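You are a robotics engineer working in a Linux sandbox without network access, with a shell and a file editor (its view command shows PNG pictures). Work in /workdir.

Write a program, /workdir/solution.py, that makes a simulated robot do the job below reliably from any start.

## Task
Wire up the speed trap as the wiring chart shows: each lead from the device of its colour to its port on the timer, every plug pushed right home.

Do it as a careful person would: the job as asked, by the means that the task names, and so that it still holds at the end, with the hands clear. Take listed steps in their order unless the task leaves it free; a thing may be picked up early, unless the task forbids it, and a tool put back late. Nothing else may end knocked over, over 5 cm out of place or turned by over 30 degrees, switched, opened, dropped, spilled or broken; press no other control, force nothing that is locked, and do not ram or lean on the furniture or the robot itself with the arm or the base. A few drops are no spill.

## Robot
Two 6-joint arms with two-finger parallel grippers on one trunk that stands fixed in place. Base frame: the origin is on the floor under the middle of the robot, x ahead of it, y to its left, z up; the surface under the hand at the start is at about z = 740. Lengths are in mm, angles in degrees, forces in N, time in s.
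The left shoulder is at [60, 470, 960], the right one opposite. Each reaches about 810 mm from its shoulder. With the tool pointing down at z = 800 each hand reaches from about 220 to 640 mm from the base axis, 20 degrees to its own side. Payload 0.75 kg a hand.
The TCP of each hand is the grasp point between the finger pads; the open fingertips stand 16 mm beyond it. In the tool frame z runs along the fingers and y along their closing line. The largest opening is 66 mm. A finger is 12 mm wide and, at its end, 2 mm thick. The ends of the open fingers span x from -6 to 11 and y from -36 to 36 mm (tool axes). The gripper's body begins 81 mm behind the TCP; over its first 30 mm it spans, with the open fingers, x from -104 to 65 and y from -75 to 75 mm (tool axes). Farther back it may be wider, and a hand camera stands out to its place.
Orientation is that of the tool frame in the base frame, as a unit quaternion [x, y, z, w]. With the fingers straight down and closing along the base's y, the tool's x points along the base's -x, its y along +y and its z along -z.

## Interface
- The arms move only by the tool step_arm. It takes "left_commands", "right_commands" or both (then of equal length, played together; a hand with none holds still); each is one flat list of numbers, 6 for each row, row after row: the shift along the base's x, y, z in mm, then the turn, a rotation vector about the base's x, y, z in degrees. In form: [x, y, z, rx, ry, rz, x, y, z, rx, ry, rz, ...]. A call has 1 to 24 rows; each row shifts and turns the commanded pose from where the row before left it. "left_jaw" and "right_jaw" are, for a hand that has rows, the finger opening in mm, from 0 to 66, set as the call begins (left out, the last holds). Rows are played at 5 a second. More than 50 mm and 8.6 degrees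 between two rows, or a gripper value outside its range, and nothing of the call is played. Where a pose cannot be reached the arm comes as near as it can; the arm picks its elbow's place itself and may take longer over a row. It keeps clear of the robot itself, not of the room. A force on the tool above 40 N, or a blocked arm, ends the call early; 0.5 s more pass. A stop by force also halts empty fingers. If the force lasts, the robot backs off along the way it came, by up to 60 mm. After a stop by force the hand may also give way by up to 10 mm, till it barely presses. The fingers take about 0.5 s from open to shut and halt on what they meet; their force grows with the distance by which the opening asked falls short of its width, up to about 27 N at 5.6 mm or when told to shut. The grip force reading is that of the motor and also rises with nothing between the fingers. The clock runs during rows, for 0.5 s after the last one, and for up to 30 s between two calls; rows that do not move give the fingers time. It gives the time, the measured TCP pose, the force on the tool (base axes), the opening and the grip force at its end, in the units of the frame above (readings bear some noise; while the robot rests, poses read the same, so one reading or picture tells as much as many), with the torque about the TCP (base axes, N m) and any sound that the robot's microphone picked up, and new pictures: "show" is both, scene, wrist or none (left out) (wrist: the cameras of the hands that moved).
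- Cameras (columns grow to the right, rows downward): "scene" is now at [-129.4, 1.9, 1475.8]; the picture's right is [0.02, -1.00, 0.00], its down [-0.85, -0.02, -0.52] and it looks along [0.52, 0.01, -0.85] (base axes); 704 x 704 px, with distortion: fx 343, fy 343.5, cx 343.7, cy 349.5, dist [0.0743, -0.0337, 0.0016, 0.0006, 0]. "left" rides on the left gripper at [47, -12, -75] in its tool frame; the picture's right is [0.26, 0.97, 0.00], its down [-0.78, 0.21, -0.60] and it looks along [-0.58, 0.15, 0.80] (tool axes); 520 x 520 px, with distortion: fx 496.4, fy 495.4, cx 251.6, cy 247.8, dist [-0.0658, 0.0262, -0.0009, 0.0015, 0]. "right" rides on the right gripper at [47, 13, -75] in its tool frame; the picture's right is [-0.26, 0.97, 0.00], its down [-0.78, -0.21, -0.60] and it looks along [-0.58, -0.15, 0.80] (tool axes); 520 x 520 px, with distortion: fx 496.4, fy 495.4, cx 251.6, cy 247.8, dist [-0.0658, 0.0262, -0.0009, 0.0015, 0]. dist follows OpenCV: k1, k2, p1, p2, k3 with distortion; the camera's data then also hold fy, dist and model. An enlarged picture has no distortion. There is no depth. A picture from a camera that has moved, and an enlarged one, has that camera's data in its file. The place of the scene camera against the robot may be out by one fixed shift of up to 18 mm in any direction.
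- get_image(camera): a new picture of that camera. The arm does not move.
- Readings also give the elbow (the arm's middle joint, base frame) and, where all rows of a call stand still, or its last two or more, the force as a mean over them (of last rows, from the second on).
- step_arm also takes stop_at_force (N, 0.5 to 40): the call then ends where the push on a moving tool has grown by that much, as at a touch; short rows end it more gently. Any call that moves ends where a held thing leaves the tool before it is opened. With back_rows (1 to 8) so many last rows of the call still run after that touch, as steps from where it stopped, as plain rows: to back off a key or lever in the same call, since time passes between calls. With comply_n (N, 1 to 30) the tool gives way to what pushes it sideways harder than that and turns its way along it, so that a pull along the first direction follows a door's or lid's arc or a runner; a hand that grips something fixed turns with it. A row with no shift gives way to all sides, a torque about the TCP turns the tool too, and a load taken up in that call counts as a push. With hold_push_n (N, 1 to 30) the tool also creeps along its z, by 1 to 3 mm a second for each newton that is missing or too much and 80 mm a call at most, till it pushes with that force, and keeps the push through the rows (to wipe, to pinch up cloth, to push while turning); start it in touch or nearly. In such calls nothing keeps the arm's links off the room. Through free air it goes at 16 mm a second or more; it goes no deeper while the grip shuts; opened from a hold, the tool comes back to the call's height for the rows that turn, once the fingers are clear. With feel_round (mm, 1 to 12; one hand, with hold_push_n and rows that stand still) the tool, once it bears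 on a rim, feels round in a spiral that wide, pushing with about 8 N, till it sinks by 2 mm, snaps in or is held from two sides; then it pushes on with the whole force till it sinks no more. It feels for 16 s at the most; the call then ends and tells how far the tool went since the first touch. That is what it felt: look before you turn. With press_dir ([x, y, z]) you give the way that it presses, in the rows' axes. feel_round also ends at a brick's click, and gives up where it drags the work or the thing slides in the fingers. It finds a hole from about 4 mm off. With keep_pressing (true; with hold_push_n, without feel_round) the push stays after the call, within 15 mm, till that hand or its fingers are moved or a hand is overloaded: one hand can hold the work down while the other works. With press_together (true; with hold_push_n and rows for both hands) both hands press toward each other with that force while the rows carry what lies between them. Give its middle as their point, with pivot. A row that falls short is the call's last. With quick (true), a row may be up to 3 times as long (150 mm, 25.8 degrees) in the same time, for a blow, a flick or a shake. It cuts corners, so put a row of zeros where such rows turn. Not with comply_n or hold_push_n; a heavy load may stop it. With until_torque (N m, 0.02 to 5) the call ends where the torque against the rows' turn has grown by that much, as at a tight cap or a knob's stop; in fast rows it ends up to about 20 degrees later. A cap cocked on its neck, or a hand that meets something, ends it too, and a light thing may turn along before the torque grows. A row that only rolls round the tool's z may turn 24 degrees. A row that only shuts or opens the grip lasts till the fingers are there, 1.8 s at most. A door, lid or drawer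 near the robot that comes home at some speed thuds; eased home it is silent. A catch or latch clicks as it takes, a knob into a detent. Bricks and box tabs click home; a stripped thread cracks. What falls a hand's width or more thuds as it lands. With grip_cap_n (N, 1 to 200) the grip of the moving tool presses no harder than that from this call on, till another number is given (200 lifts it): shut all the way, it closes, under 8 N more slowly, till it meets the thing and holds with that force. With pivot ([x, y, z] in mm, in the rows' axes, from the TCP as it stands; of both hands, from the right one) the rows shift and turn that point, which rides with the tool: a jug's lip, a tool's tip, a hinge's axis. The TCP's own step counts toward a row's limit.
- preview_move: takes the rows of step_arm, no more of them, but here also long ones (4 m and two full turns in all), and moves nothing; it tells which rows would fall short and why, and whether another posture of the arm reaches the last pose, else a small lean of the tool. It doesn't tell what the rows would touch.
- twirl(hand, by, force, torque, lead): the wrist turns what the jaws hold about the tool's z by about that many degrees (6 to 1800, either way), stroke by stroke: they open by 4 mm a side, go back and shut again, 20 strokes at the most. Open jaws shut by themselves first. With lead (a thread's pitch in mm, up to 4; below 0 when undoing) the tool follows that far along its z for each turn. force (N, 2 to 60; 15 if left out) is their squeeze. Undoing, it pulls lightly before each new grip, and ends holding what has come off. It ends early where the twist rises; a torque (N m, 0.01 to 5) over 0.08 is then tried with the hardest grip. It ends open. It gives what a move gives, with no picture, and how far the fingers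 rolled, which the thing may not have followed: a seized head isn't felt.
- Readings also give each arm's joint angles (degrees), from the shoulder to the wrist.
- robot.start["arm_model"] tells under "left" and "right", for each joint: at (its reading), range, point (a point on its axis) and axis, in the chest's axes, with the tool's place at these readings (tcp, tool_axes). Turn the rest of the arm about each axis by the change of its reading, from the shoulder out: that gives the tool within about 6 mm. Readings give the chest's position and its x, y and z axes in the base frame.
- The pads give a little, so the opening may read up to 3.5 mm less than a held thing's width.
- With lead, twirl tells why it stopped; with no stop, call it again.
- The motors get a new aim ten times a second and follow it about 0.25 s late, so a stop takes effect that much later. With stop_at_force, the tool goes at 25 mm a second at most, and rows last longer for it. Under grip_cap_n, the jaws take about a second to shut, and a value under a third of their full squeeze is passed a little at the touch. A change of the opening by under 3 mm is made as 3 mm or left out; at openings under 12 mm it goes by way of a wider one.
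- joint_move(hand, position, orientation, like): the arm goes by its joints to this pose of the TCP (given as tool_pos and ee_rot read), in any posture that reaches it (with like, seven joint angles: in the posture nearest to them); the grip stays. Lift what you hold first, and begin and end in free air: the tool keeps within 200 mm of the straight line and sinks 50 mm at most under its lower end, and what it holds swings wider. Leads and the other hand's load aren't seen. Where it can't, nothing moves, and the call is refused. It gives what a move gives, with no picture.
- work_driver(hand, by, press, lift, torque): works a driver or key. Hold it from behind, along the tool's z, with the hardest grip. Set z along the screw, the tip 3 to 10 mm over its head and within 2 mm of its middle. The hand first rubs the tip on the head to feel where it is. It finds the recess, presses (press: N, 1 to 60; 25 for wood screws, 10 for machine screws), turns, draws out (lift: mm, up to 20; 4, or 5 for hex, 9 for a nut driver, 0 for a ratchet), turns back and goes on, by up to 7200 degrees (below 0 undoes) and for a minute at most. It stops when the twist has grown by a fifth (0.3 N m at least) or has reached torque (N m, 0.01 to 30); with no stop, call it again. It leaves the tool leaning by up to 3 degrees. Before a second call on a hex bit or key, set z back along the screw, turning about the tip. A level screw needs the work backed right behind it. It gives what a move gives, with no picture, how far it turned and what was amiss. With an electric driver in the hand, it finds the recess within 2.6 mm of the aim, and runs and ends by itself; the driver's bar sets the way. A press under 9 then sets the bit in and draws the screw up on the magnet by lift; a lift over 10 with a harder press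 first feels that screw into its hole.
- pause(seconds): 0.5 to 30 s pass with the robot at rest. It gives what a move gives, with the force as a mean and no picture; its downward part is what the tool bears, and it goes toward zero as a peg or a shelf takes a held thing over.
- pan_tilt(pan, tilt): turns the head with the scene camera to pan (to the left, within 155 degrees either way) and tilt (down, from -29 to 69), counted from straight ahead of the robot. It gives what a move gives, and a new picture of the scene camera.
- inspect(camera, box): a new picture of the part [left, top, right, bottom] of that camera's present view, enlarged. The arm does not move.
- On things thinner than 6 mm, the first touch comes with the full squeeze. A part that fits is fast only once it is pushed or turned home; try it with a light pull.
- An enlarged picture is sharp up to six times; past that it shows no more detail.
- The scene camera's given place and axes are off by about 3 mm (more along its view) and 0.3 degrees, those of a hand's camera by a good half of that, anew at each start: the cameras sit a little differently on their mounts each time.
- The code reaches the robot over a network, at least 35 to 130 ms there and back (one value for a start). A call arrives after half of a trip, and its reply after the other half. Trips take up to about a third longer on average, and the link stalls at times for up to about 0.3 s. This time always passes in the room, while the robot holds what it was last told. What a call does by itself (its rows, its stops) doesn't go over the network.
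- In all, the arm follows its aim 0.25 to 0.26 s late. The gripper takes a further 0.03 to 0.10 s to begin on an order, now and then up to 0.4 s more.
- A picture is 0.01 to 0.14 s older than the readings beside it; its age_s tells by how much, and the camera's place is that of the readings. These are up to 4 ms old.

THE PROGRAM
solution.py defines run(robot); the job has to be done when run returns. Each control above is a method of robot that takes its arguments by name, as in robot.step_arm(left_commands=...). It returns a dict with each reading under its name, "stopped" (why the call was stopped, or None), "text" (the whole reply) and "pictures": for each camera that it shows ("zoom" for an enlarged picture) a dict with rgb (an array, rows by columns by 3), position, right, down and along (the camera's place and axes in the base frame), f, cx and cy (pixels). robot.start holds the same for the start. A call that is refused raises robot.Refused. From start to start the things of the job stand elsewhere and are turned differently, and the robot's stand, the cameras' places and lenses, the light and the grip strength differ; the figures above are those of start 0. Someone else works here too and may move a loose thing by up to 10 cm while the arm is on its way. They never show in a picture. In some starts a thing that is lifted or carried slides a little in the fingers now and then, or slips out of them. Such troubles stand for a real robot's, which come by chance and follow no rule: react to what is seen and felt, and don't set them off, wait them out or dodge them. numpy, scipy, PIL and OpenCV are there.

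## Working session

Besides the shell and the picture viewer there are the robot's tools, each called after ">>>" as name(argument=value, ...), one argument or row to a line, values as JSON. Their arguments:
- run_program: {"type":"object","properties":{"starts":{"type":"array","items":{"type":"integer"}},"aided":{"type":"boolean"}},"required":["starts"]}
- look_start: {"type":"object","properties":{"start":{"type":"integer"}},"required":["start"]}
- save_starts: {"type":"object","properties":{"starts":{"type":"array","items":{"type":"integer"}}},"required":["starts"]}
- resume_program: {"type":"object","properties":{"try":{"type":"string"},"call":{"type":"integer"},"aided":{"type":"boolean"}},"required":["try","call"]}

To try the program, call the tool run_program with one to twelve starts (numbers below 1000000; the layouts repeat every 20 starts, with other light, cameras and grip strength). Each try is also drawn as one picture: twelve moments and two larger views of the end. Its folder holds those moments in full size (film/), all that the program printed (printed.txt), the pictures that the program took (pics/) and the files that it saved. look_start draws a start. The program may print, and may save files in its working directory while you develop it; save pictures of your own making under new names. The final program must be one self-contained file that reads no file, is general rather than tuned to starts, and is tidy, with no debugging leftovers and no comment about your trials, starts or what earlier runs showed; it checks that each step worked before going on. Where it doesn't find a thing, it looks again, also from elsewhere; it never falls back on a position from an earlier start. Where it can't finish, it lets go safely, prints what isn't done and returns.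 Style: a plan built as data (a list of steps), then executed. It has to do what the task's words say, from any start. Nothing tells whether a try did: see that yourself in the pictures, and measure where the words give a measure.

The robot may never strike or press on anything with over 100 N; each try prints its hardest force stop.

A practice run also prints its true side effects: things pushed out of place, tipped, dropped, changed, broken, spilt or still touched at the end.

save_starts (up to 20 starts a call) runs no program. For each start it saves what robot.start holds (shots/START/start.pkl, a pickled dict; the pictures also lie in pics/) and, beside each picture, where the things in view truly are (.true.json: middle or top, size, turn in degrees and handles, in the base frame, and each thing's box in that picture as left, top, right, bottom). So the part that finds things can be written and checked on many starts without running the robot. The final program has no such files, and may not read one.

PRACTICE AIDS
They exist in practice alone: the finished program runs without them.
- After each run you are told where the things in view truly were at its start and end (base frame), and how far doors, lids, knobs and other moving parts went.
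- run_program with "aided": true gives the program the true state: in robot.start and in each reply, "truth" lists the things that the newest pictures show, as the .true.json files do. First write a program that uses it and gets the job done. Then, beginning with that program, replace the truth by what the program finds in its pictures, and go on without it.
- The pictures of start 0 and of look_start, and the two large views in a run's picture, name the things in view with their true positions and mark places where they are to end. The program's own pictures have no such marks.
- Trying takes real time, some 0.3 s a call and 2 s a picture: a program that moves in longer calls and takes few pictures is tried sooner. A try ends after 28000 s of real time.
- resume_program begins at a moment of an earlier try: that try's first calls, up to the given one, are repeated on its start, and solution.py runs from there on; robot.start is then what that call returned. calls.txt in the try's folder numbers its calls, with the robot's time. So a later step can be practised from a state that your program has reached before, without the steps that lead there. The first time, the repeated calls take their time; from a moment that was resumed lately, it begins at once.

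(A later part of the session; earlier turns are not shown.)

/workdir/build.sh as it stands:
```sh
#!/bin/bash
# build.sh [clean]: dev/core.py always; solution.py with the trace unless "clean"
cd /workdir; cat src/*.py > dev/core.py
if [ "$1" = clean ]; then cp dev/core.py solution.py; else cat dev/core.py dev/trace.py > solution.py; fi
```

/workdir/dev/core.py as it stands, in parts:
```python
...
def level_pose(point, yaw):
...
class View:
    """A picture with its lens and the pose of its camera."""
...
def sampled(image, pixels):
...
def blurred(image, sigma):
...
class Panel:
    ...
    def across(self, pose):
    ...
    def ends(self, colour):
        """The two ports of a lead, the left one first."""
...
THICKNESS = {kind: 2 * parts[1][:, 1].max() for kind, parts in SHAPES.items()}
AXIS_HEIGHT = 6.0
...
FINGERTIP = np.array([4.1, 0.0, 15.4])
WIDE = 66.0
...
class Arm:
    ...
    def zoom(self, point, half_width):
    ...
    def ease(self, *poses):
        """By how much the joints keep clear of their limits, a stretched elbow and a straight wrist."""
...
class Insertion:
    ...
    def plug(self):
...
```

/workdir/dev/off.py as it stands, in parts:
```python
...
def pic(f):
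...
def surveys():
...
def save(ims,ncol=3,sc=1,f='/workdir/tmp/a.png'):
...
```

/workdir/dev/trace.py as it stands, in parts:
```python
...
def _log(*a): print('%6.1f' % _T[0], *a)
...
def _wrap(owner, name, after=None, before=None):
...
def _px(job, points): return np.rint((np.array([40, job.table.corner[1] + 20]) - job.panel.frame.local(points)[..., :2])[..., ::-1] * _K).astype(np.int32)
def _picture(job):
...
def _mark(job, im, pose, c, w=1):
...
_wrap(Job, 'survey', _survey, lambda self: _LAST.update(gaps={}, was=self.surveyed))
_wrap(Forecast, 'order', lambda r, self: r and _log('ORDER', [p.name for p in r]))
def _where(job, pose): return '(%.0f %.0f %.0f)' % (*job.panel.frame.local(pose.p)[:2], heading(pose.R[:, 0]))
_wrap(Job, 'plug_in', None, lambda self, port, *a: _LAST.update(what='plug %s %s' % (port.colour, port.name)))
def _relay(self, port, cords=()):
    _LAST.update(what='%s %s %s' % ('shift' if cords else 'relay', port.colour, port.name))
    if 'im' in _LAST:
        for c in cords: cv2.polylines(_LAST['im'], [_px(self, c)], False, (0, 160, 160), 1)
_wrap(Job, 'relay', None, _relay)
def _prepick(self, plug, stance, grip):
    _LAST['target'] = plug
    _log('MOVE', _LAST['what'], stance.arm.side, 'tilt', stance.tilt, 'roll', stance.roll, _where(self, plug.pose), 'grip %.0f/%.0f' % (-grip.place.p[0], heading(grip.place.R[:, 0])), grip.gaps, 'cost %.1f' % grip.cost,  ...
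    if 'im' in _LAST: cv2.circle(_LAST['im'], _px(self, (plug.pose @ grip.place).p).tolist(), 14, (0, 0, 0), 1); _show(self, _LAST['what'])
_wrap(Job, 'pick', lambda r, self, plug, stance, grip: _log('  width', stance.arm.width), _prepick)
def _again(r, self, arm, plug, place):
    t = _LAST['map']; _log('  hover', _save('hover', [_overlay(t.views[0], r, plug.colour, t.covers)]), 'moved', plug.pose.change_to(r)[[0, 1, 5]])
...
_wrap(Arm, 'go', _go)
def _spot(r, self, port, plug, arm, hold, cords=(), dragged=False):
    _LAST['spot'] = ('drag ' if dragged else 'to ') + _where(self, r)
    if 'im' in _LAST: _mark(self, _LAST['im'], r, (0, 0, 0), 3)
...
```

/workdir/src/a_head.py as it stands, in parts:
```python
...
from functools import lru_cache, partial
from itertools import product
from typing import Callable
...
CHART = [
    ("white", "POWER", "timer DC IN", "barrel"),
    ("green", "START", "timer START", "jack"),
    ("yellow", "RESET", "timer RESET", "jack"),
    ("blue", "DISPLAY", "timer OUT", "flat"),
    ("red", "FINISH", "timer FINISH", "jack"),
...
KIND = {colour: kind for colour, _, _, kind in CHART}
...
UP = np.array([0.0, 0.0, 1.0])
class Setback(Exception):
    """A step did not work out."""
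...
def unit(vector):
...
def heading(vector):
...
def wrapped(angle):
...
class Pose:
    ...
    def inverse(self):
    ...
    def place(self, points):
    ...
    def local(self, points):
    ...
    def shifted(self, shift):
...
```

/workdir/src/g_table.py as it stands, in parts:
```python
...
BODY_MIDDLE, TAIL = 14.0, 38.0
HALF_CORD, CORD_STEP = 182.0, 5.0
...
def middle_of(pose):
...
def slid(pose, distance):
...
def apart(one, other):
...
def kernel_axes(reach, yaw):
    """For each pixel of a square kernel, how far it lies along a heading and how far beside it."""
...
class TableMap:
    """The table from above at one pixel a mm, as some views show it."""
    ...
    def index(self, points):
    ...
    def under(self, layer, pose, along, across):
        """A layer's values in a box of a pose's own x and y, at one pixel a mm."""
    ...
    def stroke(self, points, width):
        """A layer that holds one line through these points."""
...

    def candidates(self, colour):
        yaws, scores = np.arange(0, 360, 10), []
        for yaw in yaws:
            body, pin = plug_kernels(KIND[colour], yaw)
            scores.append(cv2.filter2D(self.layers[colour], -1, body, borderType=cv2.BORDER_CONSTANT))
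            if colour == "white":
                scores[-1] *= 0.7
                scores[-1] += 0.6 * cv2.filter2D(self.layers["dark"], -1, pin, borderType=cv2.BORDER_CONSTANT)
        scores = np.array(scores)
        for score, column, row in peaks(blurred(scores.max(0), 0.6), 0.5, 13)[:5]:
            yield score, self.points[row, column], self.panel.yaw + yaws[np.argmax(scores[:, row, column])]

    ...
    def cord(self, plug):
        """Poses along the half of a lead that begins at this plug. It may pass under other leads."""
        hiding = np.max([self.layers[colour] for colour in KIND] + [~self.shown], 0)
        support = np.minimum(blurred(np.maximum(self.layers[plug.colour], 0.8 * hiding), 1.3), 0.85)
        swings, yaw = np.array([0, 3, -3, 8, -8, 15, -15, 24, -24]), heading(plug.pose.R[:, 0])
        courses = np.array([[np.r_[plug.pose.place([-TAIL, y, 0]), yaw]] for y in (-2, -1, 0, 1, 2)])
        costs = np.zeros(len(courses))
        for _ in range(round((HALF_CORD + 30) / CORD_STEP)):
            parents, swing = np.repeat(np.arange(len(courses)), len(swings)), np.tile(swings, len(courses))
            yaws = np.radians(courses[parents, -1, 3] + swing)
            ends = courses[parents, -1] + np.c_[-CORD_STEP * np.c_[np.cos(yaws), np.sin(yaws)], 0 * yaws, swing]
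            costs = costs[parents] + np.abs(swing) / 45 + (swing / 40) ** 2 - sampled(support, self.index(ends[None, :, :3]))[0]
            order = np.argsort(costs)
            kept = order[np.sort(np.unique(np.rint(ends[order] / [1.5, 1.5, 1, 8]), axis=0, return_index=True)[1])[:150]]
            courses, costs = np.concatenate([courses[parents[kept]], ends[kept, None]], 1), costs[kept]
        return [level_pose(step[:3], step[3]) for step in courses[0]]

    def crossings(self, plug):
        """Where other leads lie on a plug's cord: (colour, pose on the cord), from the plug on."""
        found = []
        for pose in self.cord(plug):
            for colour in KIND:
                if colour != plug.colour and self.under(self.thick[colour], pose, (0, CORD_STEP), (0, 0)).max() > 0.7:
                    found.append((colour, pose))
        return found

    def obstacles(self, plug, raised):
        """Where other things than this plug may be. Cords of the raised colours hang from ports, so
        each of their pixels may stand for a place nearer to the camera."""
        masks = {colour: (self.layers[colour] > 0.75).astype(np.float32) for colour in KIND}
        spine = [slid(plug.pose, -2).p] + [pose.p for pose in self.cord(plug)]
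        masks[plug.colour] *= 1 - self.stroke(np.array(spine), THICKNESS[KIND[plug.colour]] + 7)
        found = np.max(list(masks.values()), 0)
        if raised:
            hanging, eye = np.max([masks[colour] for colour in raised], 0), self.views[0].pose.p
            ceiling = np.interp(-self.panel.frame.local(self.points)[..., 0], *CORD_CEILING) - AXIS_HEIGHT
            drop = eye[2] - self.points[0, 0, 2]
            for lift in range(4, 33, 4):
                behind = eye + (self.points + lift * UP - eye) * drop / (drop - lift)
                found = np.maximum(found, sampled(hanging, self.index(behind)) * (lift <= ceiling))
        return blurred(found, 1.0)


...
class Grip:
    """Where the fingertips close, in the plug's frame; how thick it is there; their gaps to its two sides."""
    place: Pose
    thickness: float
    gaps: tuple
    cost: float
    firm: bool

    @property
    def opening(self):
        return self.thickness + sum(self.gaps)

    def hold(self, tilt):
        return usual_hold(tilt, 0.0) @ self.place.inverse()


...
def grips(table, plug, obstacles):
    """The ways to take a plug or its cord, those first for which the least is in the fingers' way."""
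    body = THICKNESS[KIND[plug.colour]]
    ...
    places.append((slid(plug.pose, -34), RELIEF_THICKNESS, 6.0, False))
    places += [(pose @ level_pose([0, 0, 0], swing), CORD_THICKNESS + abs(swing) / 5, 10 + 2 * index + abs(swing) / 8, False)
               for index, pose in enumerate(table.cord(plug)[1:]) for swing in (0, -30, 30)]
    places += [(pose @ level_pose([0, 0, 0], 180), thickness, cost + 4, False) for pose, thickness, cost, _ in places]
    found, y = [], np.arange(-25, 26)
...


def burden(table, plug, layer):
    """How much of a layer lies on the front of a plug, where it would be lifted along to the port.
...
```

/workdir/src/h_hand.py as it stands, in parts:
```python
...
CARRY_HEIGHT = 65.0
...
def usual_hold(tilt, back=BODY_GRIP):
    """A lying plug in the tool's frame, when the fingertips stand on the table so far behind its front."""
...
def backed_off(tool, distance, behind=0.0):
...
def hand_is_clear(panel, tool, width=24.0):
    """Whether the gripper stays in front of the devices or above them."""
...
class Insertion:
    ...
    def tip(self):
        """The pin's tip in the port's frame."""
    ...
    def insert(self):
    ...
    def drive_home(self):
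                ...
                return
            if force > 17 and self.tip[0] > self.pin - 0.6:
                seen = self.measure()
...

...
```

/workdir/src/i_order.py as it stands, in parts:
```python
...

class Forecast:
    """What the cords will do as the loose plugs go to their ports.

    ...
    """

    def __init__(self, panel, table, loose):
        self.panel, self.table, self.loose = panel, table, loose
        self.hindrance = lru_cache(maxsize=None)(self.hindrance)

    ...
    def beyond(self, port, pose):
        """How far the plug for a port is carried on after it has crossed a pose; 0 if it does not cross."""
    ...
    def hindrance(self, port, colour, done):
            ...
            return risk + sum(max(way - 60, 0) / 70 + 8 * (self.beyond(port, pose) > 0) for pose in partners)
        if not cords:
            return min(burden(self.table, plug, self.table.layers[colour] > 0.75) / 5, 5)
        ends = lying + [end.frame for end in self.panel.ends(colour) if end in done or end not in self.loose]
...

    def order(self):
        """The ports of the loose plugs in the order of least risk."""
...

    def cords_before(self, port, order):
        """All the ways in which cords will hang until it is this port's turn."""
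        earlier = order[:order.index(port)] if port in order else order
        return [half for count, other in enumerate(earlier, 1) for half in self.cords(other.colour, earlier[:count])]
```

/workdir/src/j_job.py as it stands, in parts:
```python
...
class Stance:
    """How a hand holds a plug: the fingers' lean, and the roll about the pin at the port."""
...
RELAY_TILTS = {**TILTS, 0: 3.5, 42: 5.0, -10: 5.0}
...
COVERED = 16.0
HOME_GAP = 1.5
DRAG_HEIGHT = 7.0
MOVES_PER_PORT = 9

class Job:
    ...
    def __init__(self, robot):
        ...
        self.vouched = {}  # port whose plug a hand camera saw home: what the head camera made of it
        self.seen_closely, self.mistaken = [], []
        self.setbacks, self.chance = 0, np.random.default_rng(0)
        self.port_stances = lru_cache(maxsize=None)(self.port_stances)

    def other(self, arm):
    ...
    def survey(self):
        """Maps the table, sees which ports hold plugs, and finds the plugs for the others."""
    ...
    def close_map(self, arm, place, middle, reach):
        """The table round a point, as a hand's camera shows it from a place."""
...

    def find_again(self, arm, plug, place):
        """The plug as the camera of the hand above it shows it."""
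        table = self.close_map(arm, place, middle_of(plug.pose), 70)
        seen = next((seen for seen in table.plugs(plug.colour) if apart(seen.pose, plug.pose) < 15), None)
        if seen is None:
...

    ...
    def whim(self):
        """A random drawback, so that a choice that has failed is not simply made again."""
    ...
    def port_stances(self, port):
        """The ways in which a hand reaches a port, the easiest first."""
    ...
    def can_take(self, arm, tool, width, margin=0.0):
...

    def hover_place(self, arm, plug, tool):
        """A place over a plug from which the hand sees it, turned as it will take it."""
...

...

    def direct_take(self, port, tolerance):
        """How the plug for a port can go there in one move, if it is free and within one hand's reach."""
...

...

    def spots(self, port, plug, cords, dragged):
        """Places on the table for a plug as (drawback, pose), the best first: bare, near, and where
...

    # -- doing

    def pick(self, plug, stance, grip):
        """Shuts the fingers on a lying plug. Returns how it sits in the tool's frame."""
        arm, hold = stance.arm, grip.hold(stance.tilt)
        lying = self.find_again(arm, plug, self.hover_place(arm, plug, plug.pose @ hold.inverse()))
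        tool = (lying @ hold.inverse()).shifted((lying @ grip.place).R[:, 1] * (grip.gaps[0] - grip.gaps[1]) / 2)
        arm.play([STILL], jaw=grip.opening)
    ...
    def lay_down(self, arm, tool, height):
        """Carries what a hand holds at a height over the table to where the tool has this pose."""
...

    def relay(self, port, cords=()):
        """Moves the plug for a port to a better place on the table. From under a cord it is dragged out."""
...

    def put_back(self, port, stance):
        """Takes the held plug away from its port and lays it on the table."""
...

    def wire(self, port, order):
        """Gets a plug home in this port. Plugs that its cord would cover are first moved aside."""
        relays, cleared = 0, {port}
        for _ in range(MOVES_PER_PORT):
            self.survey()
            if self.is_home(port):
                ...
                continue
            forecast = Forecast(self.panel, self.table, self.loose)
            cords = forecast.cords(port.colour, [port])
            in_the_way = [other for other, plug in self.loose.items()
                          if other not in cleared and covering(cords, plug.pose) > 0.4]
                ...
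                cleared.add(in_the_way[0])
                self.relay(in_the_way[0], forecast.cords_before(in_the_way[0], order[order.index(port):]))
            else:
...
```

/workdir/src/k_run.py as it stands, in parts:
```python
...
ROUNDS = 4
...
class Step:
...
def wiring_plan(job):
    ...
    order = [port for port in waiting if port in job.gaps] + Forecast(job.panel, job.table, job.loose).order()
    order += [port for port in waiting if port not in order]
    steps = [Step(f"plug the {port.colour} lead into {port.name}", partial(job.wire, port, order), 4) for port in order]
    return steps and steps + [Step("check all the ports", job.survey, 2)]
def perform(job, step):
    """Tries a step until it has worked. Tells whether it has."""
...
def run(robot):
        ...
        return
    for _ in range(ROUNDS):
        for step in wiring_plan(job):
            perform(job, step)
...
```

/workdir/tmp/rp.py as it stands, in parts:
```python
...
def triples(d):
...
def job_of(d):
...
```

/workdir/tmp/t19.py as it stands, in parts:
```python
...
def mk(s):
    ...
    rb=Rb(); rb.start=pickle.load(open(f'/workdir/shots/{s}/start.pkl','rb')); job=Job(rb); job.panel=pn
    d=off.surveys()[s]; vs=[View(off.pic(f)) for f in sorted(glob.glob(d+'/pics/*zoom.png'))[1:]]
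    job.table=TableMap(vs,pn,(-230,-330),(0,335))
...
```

View /workdir/tmp/a.png

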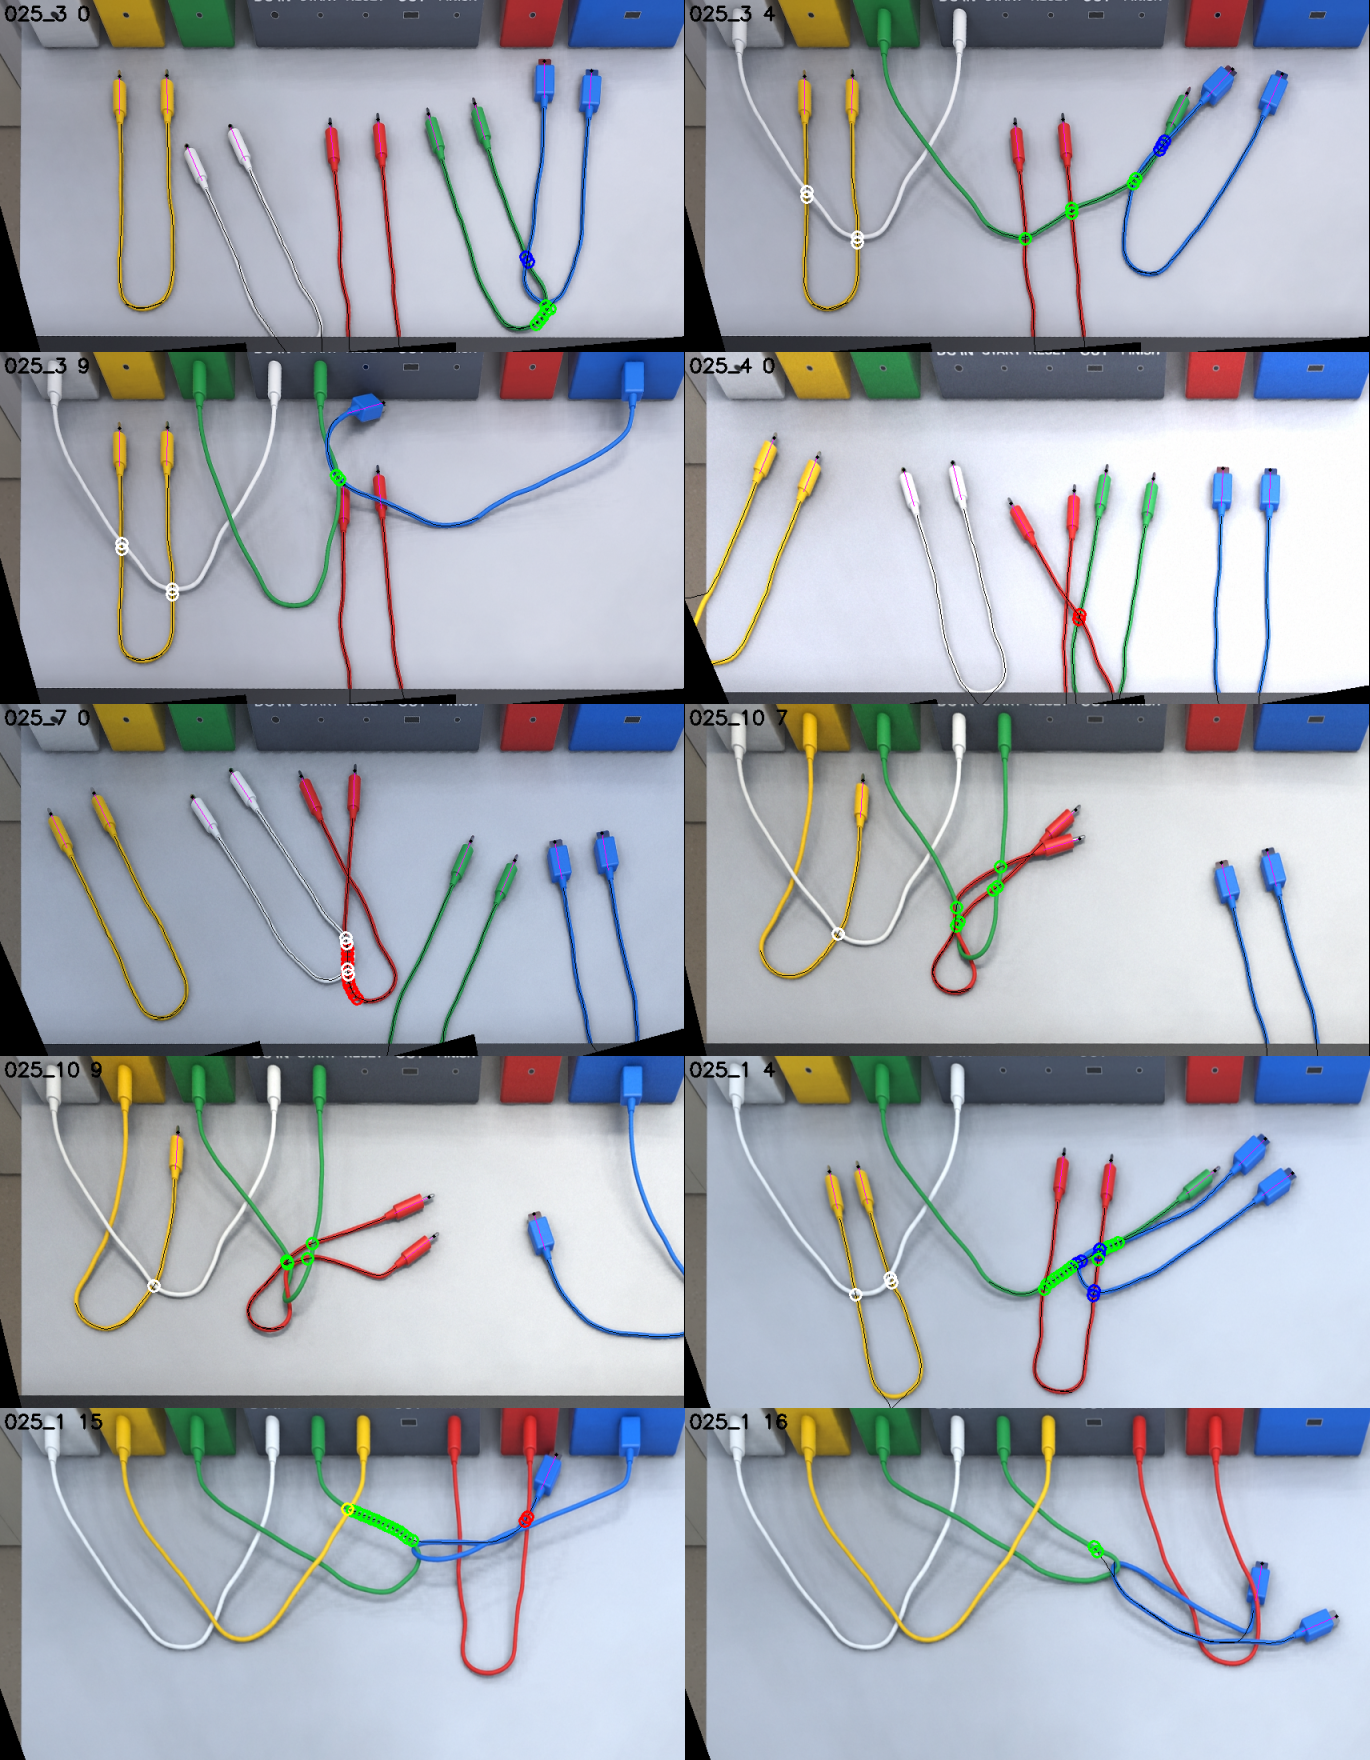

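```bash
cd /workdir && python3 - <<'EOF'
p='src/g_table.py'; s=open(p).read()
s=s.replace("0.8 * hiding","0.45 * hiding").replace("np.abs(swing) / 45 + (swing / 40) ** 2","np.abs(swing) / 60 + (swing / 50) ** 2")
s=s.replace("        return [level_pose(step[:3], step[3]) for step in courses[0]]\n","""        seen = np.flatnonzero(sampled(self.thick[plug.colour], self.index(courses[:1, :, :3]))[0] > 0.6)
        return [level_pose(step[:3], step[3]) for step in courses[0, :max(seen, default=0) + 1]]
""")
open(p,'w').write(s)
EOF
./build.sh
python3 tmp/rp.py 3 0.6 025_3:0,4,9 025_4:0 025_7:0 025_10:0,7,9 025_1:0,4,15,16 025_8:0,5,6 >/dev/null
```

```text
(no output)
```

View /workdir/tmp/a.png

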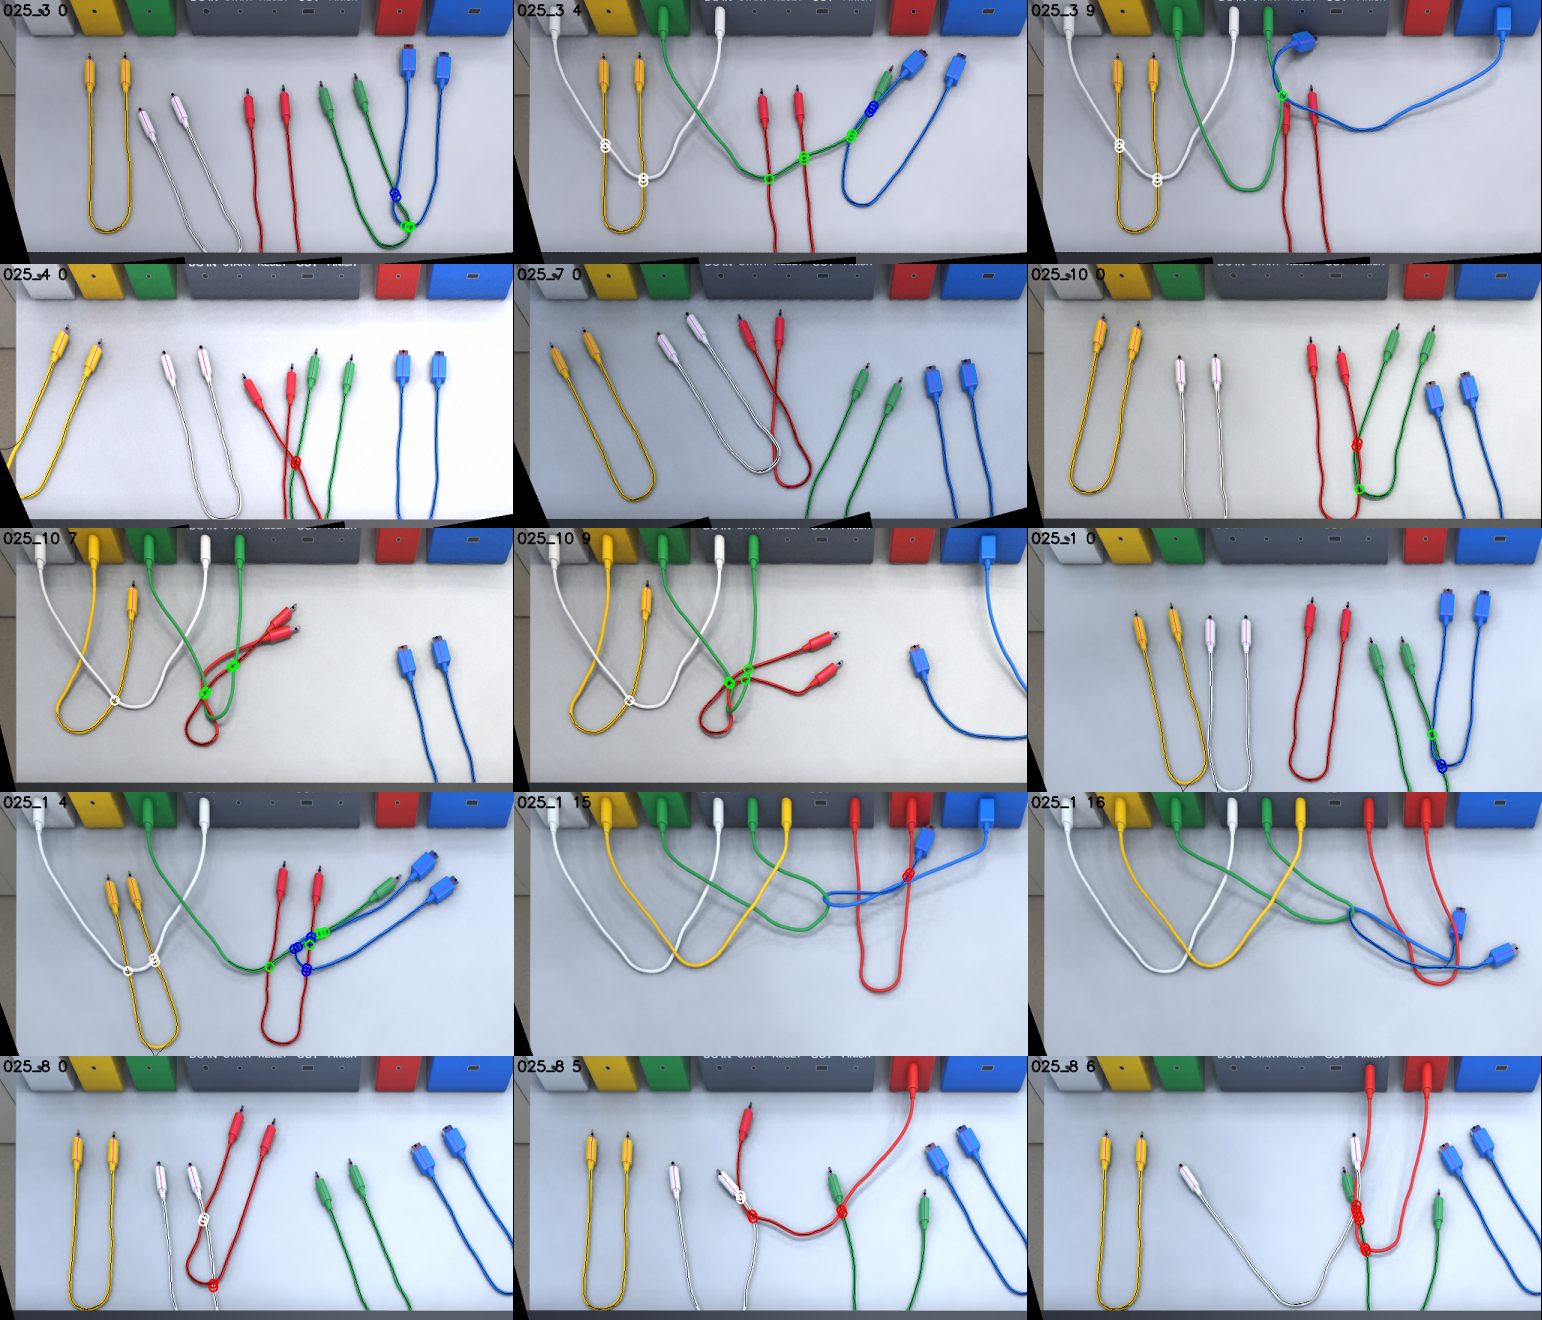

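```bash
cd /workdir && python3 - <<'EOF'
def sub(p, old, new):
    s=open(p).read(); assert s.count(old)==1,(p,old,s.count(old)); open(p,'w').write(s.replace(old,new))
def between(p, a, b, new):
    s=open(p).read(); i=s.index(a); j=s.index(b,i); open(p,'w').write(s[:i]+new+s[j:])
g='src/g_table.py'
between(g,'    def crossings(self, plug):','    def obstacles(','''    def crossings(self, plug):
        """Where other leads lie on a plug's cord, as pairs of their colour and a point."""
        return [(colour, pose.p) for pose in self.cord(plug) for colour in KIND if colour != plug.colour
                and self.under(self.thick[colour], pose, (0, CORD_STEP), (0, 0)).max() > 0.6]

''')
sub(g,'''        spine = [slid(plug.pose, -2).p] + [pose.p for pose in self.cord(plug)]
        masks[plug.colour] *= 1 - self.stroke(np.array(spine), THICKNESS[KIND[plug.colour]] + 7)
''','''        masks[plug.colour] *= 1 - self.stroke(plug.pose.place([[-2, 0, 0], [-TAIL, 0, 0]]), THICKNESS[KIND[plug.colour]] + 7)
        masks[plug.colour] *= 1 - self.stroke([pose.p for pose in self.cord(plug)], 8)
''')
sub(g,'''CORD_THICKNESS + abs(swing) / 5, 10 + 2 * index + abs(swing) / 8, False)
               for index, pose in enumerate(table.cord(plug)[1:]) for swing in (0, -30, 30)]''',
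'''CORD_THICKNESS + abs(swing) / 5, 10 + 2 * index + abs(swing) / 8, False)
               for index, pose in enumerate(table.cord(plug)[2:30:2]) for swing in (0, -30, 30)]''')
sub(g,'''    def hold(self, tilt):
        return usual_hold''','''    @property
    def remote(self):
        """Whether it is so far along the cord that the plug only follows a pull."""
        return np.linalg.norm(self.place.p) > 62

    def hold(self, tilt):
        return usual_hold''')

i='src/i_order.py'
sub(i,'''class Forecast:
''','''def overlaps(table, loose):
    """For each two leads with all their plugs loose, their crossings from the plugs on: (upper, lower, point)."""
    plugs = {colour: [plug for plug in loose.values() if plug.colour == colour] for colour in KIND}
    found = {}
    for plug in loose.values():
        for colour, point in table.crossings(plug):
            four = plugs[colour] + plugs[plug.colour]
            if len(four) == 4:
                way = np.linalg.norm(point - np.mean([each.pose.p for each in four], 0))
                found.setdefault(frozenset((colour, plug.colour)), []).append((way, colour, plug.colour, point))
    return [[crossing[1:] for crossing in sorted(pair, key=lambda crossing: crossing[0])] for pair in found.values()]


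def nearest_pose(table, plug, point):
    return min([plug.pose] + table.cord(plug), key=lambda pose: np.linalg.norm(pose.p - point))


def hook(table, loose):
    """A lead that runs over another and then under it is hooked into it. It comes free when its plug is
    laid between the other's two halves. Returns that plug's port and place, or None if there is no hook."""
    for crossings in overlaps(table, loose):
        (upper, lower, first), (last_upper, _, last) = crossings[0], crossings[-1]
        if upper != last_upper:
            port = min((port for port in loose if port.colour == upper),
                       key=lambda port: np.linalg.norm(nearest_pose(table, loose[port], first).p - first))
            middle, halves = middle_of(loose[port].pose), [plug for plug in loose.values() if plug.colour == lower]
            beside = [nearest_pose(table, half, middle) for half in halves]
            if beside[0].local(middle)[1] * beside[1].local(middle)[1] > 0:
                way = unit(np.mean([pose.p for pose in beside], 0) - last)
                return port, level_pose(last + way * np.linalg.norm(loose[port].pose.p - last), heading(way))
    return None


class Forecast:
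''')
sub(i,'''        self.hindrance = lru_cache''','''        self.stacked = {crossings[-1][:2] for crossings in overlaps(table, loose)}
        self.hindrance = lru_cache''')
sub(i,'''        if not cords:
            return min(burden''','''        if lying and (colour, port.colour) in self.stacked:
            risk += 1.5 + 8 * any(self.beyond(port, pose) for pose in lying)
        if not cords:
            return risk + min(burden''')
between(i,'    def cords_before(','\n\n\n' if False else '        earlier = order',"""    def before(self, port, order):
        \"\"\"All the ways in which cords will hang until it is this port's turn, and the loops of finished leads by then.\"\"\"
""")
s=open(i).read(); k=s.index('        earlier = order')
open(i,'w').write(s[:k]+'''        earlier = [other for other in takewhile(lambda other: other is not port, order) if other in self.loose]
        cords = [half for count, other in enumerate(earlier, 1) for half in self.cords(other.colour, earlier[:count])]
        leads = [self.cords(colour, earlier) for colour in KIND if colour != port.colour]
        return cords, [np.vstack([halves[0], halves[1][::-1]]) for halves in leads if len(halves) == 2]


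''')
sub('src/a_head.py','from itertools import product','from itertools import product, takewhile')
sub(g,'''    def candidates(self, colour):''','''    def area(self, outline):
        """A layer that is set within this outline."""
        return cv2.fillPoly(np.zeros(self.shown.shape, np.float32), [np.rint(self.index(outline)).astype(np.int32)], 1.0)

    def candidates(self, colour):''')

j='src/j_job.py'
sub(j,'HOME_GAP = 1.5','HOME_GAP = 0.8')
sub(j,'''        self.seen_closely, self.mistaken = [], []
        self.setbacks''','''        self.seen_closely, self.mistaken = [], []
        self.order = []  # the ports in the order in which they are to get their plugs
        self.setbacks''')
between(j,'    def hover_place(','    def direct_take(','''    def hover_place(self, arm, plug, grip, tool):
        """A place over a plug from which the hand sees it, turned as it will take it."""
        if not grip.remote:
            tool = tool.shifted(middle_of(plug.pose) - tool.place(FINGERTIP) - AXIS_HEIGHT * UP)
        places = (backed_off(tool, distance, 16) for distance in (62, 100, 130))
        return next((place for place in places if hand_is_clear(self.panel, place, WIDE) and arm.ease(place) > -3), None)

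    def takes(self, plug, stances, choice):
        """The pairs of a stance and a grip with which a plug can be taken, the best first."""
        for stance, grip in sorted(product(stances, choice), key=lambda pair: pair[0].cost + pair[1].cost + self.whim()):
            tool = plug.pose @ grip.hold(stance.tilt).inverse()
            if self.can_take(stance.arm, tool, grip.opening) and self.hover_place(stance.arm, plug, grip, tool):
                yield stance, grip

''')
between(j,'    def spots(','    # -- doing','''    def spots(self, port, plug, cords, loops, dragged):
        """Places on the table for a plug as (drawback, pose), the best first: bare, near, where none of
        these cords will lie, on the same side of these loops as its partner, and turned as its cord likes."""
        table, panel = self.table, self.panel
        obstacles = self.obstacles(plug)
        to_come = blurred(np.max([table.stroke(cord, 6) for cord in cords], 0), 5) if cords else 0 * obstacles
        taken = np.max([obstacles, to_come, ~table.shown], 0).astype(np.float32)
        points = table.points[::6, ::6]
        x, y, _ = np.moveaxis(panel.frame.local(points), -1, 0)
        way, ground = np.linalg.norm(points - plug.pose.p, axis=-1), blurred(obstacles, 6)
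        crossed = np.mean([sampled(ground, table.index(middle_of(plug.pose) + share * (points - plug.pose.p)))
                           for share in np.linspace(0, 1, 12)], 0)
        cost = way * (0.4 + crossed * (4 if dragged else 1.5)) + 0.15 * np.maximum(-x - 110, 0)
        partner = panel.partner(port)
        partner_pose = self.loose[partner].pose if partner in self.loose else slid(partner.frame, -20)
        side = np.sign(panel.across(port.frame) - panel.across(partner.frame))
        cost += 1.5 * np.clip(15 - side * (y - panel.across(partner_pose)), 0, 40)
        for loop in loops:
            inside = table.area(loop)
            cost += 40 * np.abs(inside[::6, ::6] - table.under(inside, partner_pose, (-BODY_MIDDLE,) * 2, (0, 0)))
        cost[(x > -42) | (x < -200) | (y > panel.span[1]) | (way < 14) | (way > (90 if dragged else 500))] = math.inf
        present, found = wrapped(heading(plug.pose.R[:, 0]) - panel.yaw), []
        root = slid(table.cord(plug)[:16][-1], -30).p
        onward = points - root
        liked = present + np.degrees(np.arctan2(onward[..., 1], onward[..., 0])) - heading(plug.pose.p - root)
        for yaw in range(-60, 61, 15):
            if abs(wrapped(yaw - present)) <= 125:
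                u, v = kernel_axes(56, yaw)
                room = ((u > -34) & (u < 16) & (v < THICKNESS[port.kind] / 2 + 9)) + 0.06 * ((u < 26) & (v < 28))
                total = cost + cv2.filter2D(taken, -1, room)[::6, ::6] + 0.6 * np.abs(wrapped(yaw - liked))
                total += 0.3 * abs(yaw) + 5 * self.whim()
                found += [(value, point, yaw) for value, point in zip(total.ravel(), points.reshape(-1, 3)) if value < math.inf]
        return ((value, level_pose(point, panel.yaw + yaw)) for value, point, yaw in sorted(found, key=lambda spot: spot[0]))

    def within_reach(self, port, spot):
        """Whether a plug that is laid down there, and springs round a little, can go to its port in one move."""
        lies = [slid(slid(spot, -TAIL) @ level_pose([0, 0, 0], swing), TAIL) for swing in (-14, 14)]
        return any(all(self.can_take(arm, pose @ usual_hold(tilt).inverse(), 28, 4) for pose in lies)
                   for arm, tilt in {(stance.arm, stance.tilt) for stance in self.port_stances(port)})

    def free_spot(self, port, plug, arm, hold, dragged=False):
        """Where this hand best lays a plug down; if it can, where one move will take it to its port."""
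        cords, loops = Forecast(self.panel, self.table, self.loose).before(port, self.order)
        least, best = math.inf, None
        for cost, spot in islice(self.spots(port, plug, cords, loops, dragged), 4000):
            if cost > least:
                break
            if self.can_take(arm, spot @ hold.inverse(), 28, 3):
                cost += 0 if self.within_reach(port, spot) else 25 if dragged or cords else 150
                if cost < least:
                    least, best = cost, spot
        if best is None:
            raise Setback(f"there is no free place for the {plug.colour} plug")
        return best

''')
sub('src/a_head.py','import product, takewhile','import islice, product, takewhile')
sub(j,'''        lying = self.find_again(arm, plug, self.hover_place(arm, plug, plug.pose @ hold.inverse()))
''','''        table = self.close_map(arm, self.hover_place(arm, plug, grip, plug.pose @ hold.inverse()), middle_of(plug.pose), 70)
        lying = plug.pose if grip.remote else self.find_again(table, plug)
''')
sub(j,'''    def find_again(self, arm, plug, place):
        """The plug as the camera of the hand above it shows it."""
        table = self.close_map(arm, place, middle_of(plug.pose), 70)
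''','''    def find_again(self, table, plug):
        """The pose of a plug in a map that is made from close by."""
''')
between(j,'    def relay(','    def put_back(','''    def relay(self, port, spot=None):
        """Moves the plug for a port to this spot or a good one on the table. From under a cord it is dragged out."""
        plug = self.loose[port]
        obstacles = self.obstacles(plug)
        stances = [Stance(arm, tilt, cost=cost + 0.5 * (arm.sign * plug.pose.p[1] < 0))
                   for arm in self.arms for tilt, cost in RELAY_TILTS.items()]
        for stance, grip in self.takes(plug, stances, grips(self.table, plug, obstacles)):
            hold = grip.hold(stance.tilt)
            dragged = not spot and (grip.thickness < THICKNESS[port.kind] or grip.cost + burden(self.table, plug, obstacles) > COVERED)
            if grip.remote:
                goal = plug.pose.shifted(-PULL * nearest_pose(self.table, plug, (plug.pose @ grip.place).p).R[:, 0])
            else:
                goal = spot or self.free_spot(port, plug, stance.arm, hold, dragged)
            if self.can_take(stance.arm, goal @ hold.inverse(), grip.opening, -3):
                self.pick(plug, stance, grip)
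                height = DRAG_HEIGHT if dragged else min(16 + apart(goal, plug.pose) / 2, CARRY_HEIGHT - AXIS_HEIGHT)
                return self.lay_down(stance.arm, goal @ hold.inverse(), height)
        raise Setback(f"no hand can take the {plug.colour} plug")

    def unhook(self):
        """Frees the loose leads that are hooked into each other."""
        for _ in range(len(CHART)):
            self.survey()
            move = hook(self.table, self.loose)
            if move is None:
                return
            self.relay(*move)

''')
sub(j,'DRAG_HEIGHT = 7.0\n','DRAG_HEIGHT, PULL = 7.0, 55.0\n')
sub(j,'    def wire(self, port, order):','    def wire(self, port):')
sub(j,'''            forecast = Forecast(self.panel, self.table, self.loose)
            cords = forecast.cords(port.colour, [port])
''','''            cords = Forecast(self.panel, self.table, self.loose).cords(port.colour, [port])
''')
sub(j,'self.relay(in_the_way[0], forecast.cords_before(in_the_way[0], order[order.index(port):]))','self.relay(in_the_way[0])')
sub(j,'''        relays, cleared = 0, {port}
''','''        relays, cleared = 0, {port}
        self.order = self.order[self.order.index(port):]
''')
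k='src/k_run.py'
sub(k,'''    order += [port for port in waiting if port not in order]
    steps = [Step(f"plug the {port.colour} lead into {port.name}", partial(job.wire, port, order), 4) for port in order]''','''    job.order = order + [port for port in waiting if port not in order]
    steps = [Step(f"plug the {port.colour} lead into {port.name}", partial(job.wire, port), 4) for port in job.order]''')
sub(k,'''    for _ in range(ROUNDS):
''','''    perform(job, Step("unhook the leads", job.unhook, 3))
    for _ in range(ROUNDS):
''')
h='src/h_hand.py'
sub(h,"if force > 17 and self.tip[0] > self.pin - 0.6:","if self.tip[0] > self.pin + (-0.6 if force > 17 else 1.5):")

t='dev/trace.py'
between(t,'def _relay(','def _prepick','''def _relay(self, port, spot=None):
    cords = Forecast(self.panel, self.table, self.loose).before(port, self.order)[0]
    _LAST.update(what='%s %s %s' % ('unhook' if spot else 'shift' if cords else 'relay', port.colour, port.name))
    if spot: _spot(spot, self, port, None, None, None)
    if 'im' in _LAST:
        for c in cords: cv2.polylines(_LAST['im'], [_px(self, c)], False, (0, 160, 160), 1)
_wrap(Job, 'relay', None, _relay)
''')
sub(t,"def _again(r, self, arm, plug, place):","def _again(r, self, table, plug):")
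sub(t,"hold, cords=(), dragged=False):","hold, dragged=False):")
sub(t,"_log('ORDER', [p.name for p in r]))","_log('ORDER', [p.name for p in r], self.stacked))")
EOF
./build.sh
cat > tmp/t23.py <<'EOF'
import sys; sys.path.insert(0,'/workdir/tmp')
from t19 import *
S._log=lambda *a:None
ims=[]
for s in map(int,sys.argv[1:]):
    job=mk(s); pn=job.panel; d=off.surveys()[s]
    if os.path.exists(f'/workdir/runs/025_start{s}'):
        import rp; dd=f'/workdir/runs/025_start{s}'; job=rp.job_of(dd); rp.survey(job,rp.triples(dd)[0])
    else:
        v=View(off.pic(sorted(glob.glob(d+'/pics/*zoom.png'))[0])); job.table=TableMap([v],pn,(-290,-356),(0,333))
    short=lambda p: p.colour[0]+str(1+job.panel.ends(p.colour).index(p))
    h=hook(job.table,job.loose); f=Forecast(job.panel,job.table,job.loose)
    print(s,[[c[0][0]+'/'+c[1][0] for c in cs] for cs in overlaps(job.table,job.loose)], h and short(h[0]), ' '.join(map(short,f.order())))
    if h:
        im=S._picture(job); S._mark(job,im,h[1],(0,0,0),3); S._mark(job,im,job.loose[h[0]].pose,(0,0,0),1); ims.append(im)
off.save(ims,3,0.6)
EOF
cd tmp; python3 t23.py 0 1 2 3 4 5 6 7 8 9 10 12 13 14 16 17 18 19
```

```text
0 [['w/r', 'w/r', 'w/r', 'w/r']] None w2 y1 w1 g1 g2 b2 b1 r2 r1 y2
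1 [['g/b', 'g/b', 'g/b', 'b/g', 'b/g']] g2 w2 w1 g1 g2 r2 r1 y1 y2 b2 b1
2 [] None w2 y1 w1 g1 g2 r2 r1 y2 b2 b1
3 [['b/g', 'b/g', 'g/b', 'g/b', 'g/b', 'g/b']] b1 w2 w1 g1 g2 b2 b1 r2 r1 y1 y2
4 [['r/g', 'r/g']] None r2 r1 y2 y1 w2 w1 g1 g2 b2 b1
5 [] None r2 r1 y2 y1 w2 w1 g1 g2 b2 b1
6 [] None w2 w1 g1 g2 r2 r1 y2 y1 b2 b1
7 [] None r2 r1 y2 y1 w2 w1 g1 g2 b2 b1
8 [['w/r', 'w/r', 'r/w', 'r/w']] w2 r2 r1 w2 y1 w1 y2 g1 g2 b2 b1
9 [] None r2 r1 w2 y1 w1 y2 g1 g2 b2 b1
10 [['r/g', 'r/g', 'g/r', 'g/r']] r2 w2 y1 w1 g1 g2 b2 r2 b1 r1 y2
12 [] None y2 y1 w2 w1 g1 g2 b2 b1 r2 r1
13 [] None w2 y1 w1 g1 g2 b2 b1 r2 r1 y2
14 [['w/y', 'w/y', 'w/y', 'w/y']] None w2 w1 r2 r1 g1 g2 y1 y2 b1 b2
16 [['r/w', 'r/w']] None w2 g1 g2 r2 r1 y2 y1 w1 b2 b1
17 [['r/g', 'r/g', 'g/r', 'g/r'], ['w/y', 'w/y', 'w/y', 'w/y', 'w/y', 'w/y']] r2 w2 w1 g1 g2 b2 b1 r2 r1 y2 y1
18 [['w/g', 'w/g', 'g/w'], ['g/r', 'g/r', 'r/g', 'r/g', 'r/g', 'r/g', 'r/g', 'r/g', 'r/g', 'r/g']] w2 r2 r1 w2 y2 y1 w1 g1 g2 b2 b1
19 [['r/w', 'r/w', 'r/w', 'r/w', 'r/w', 'r/w']] None g1 g2 b2 b1 r2 r1 y2 y1 w2 w1
```

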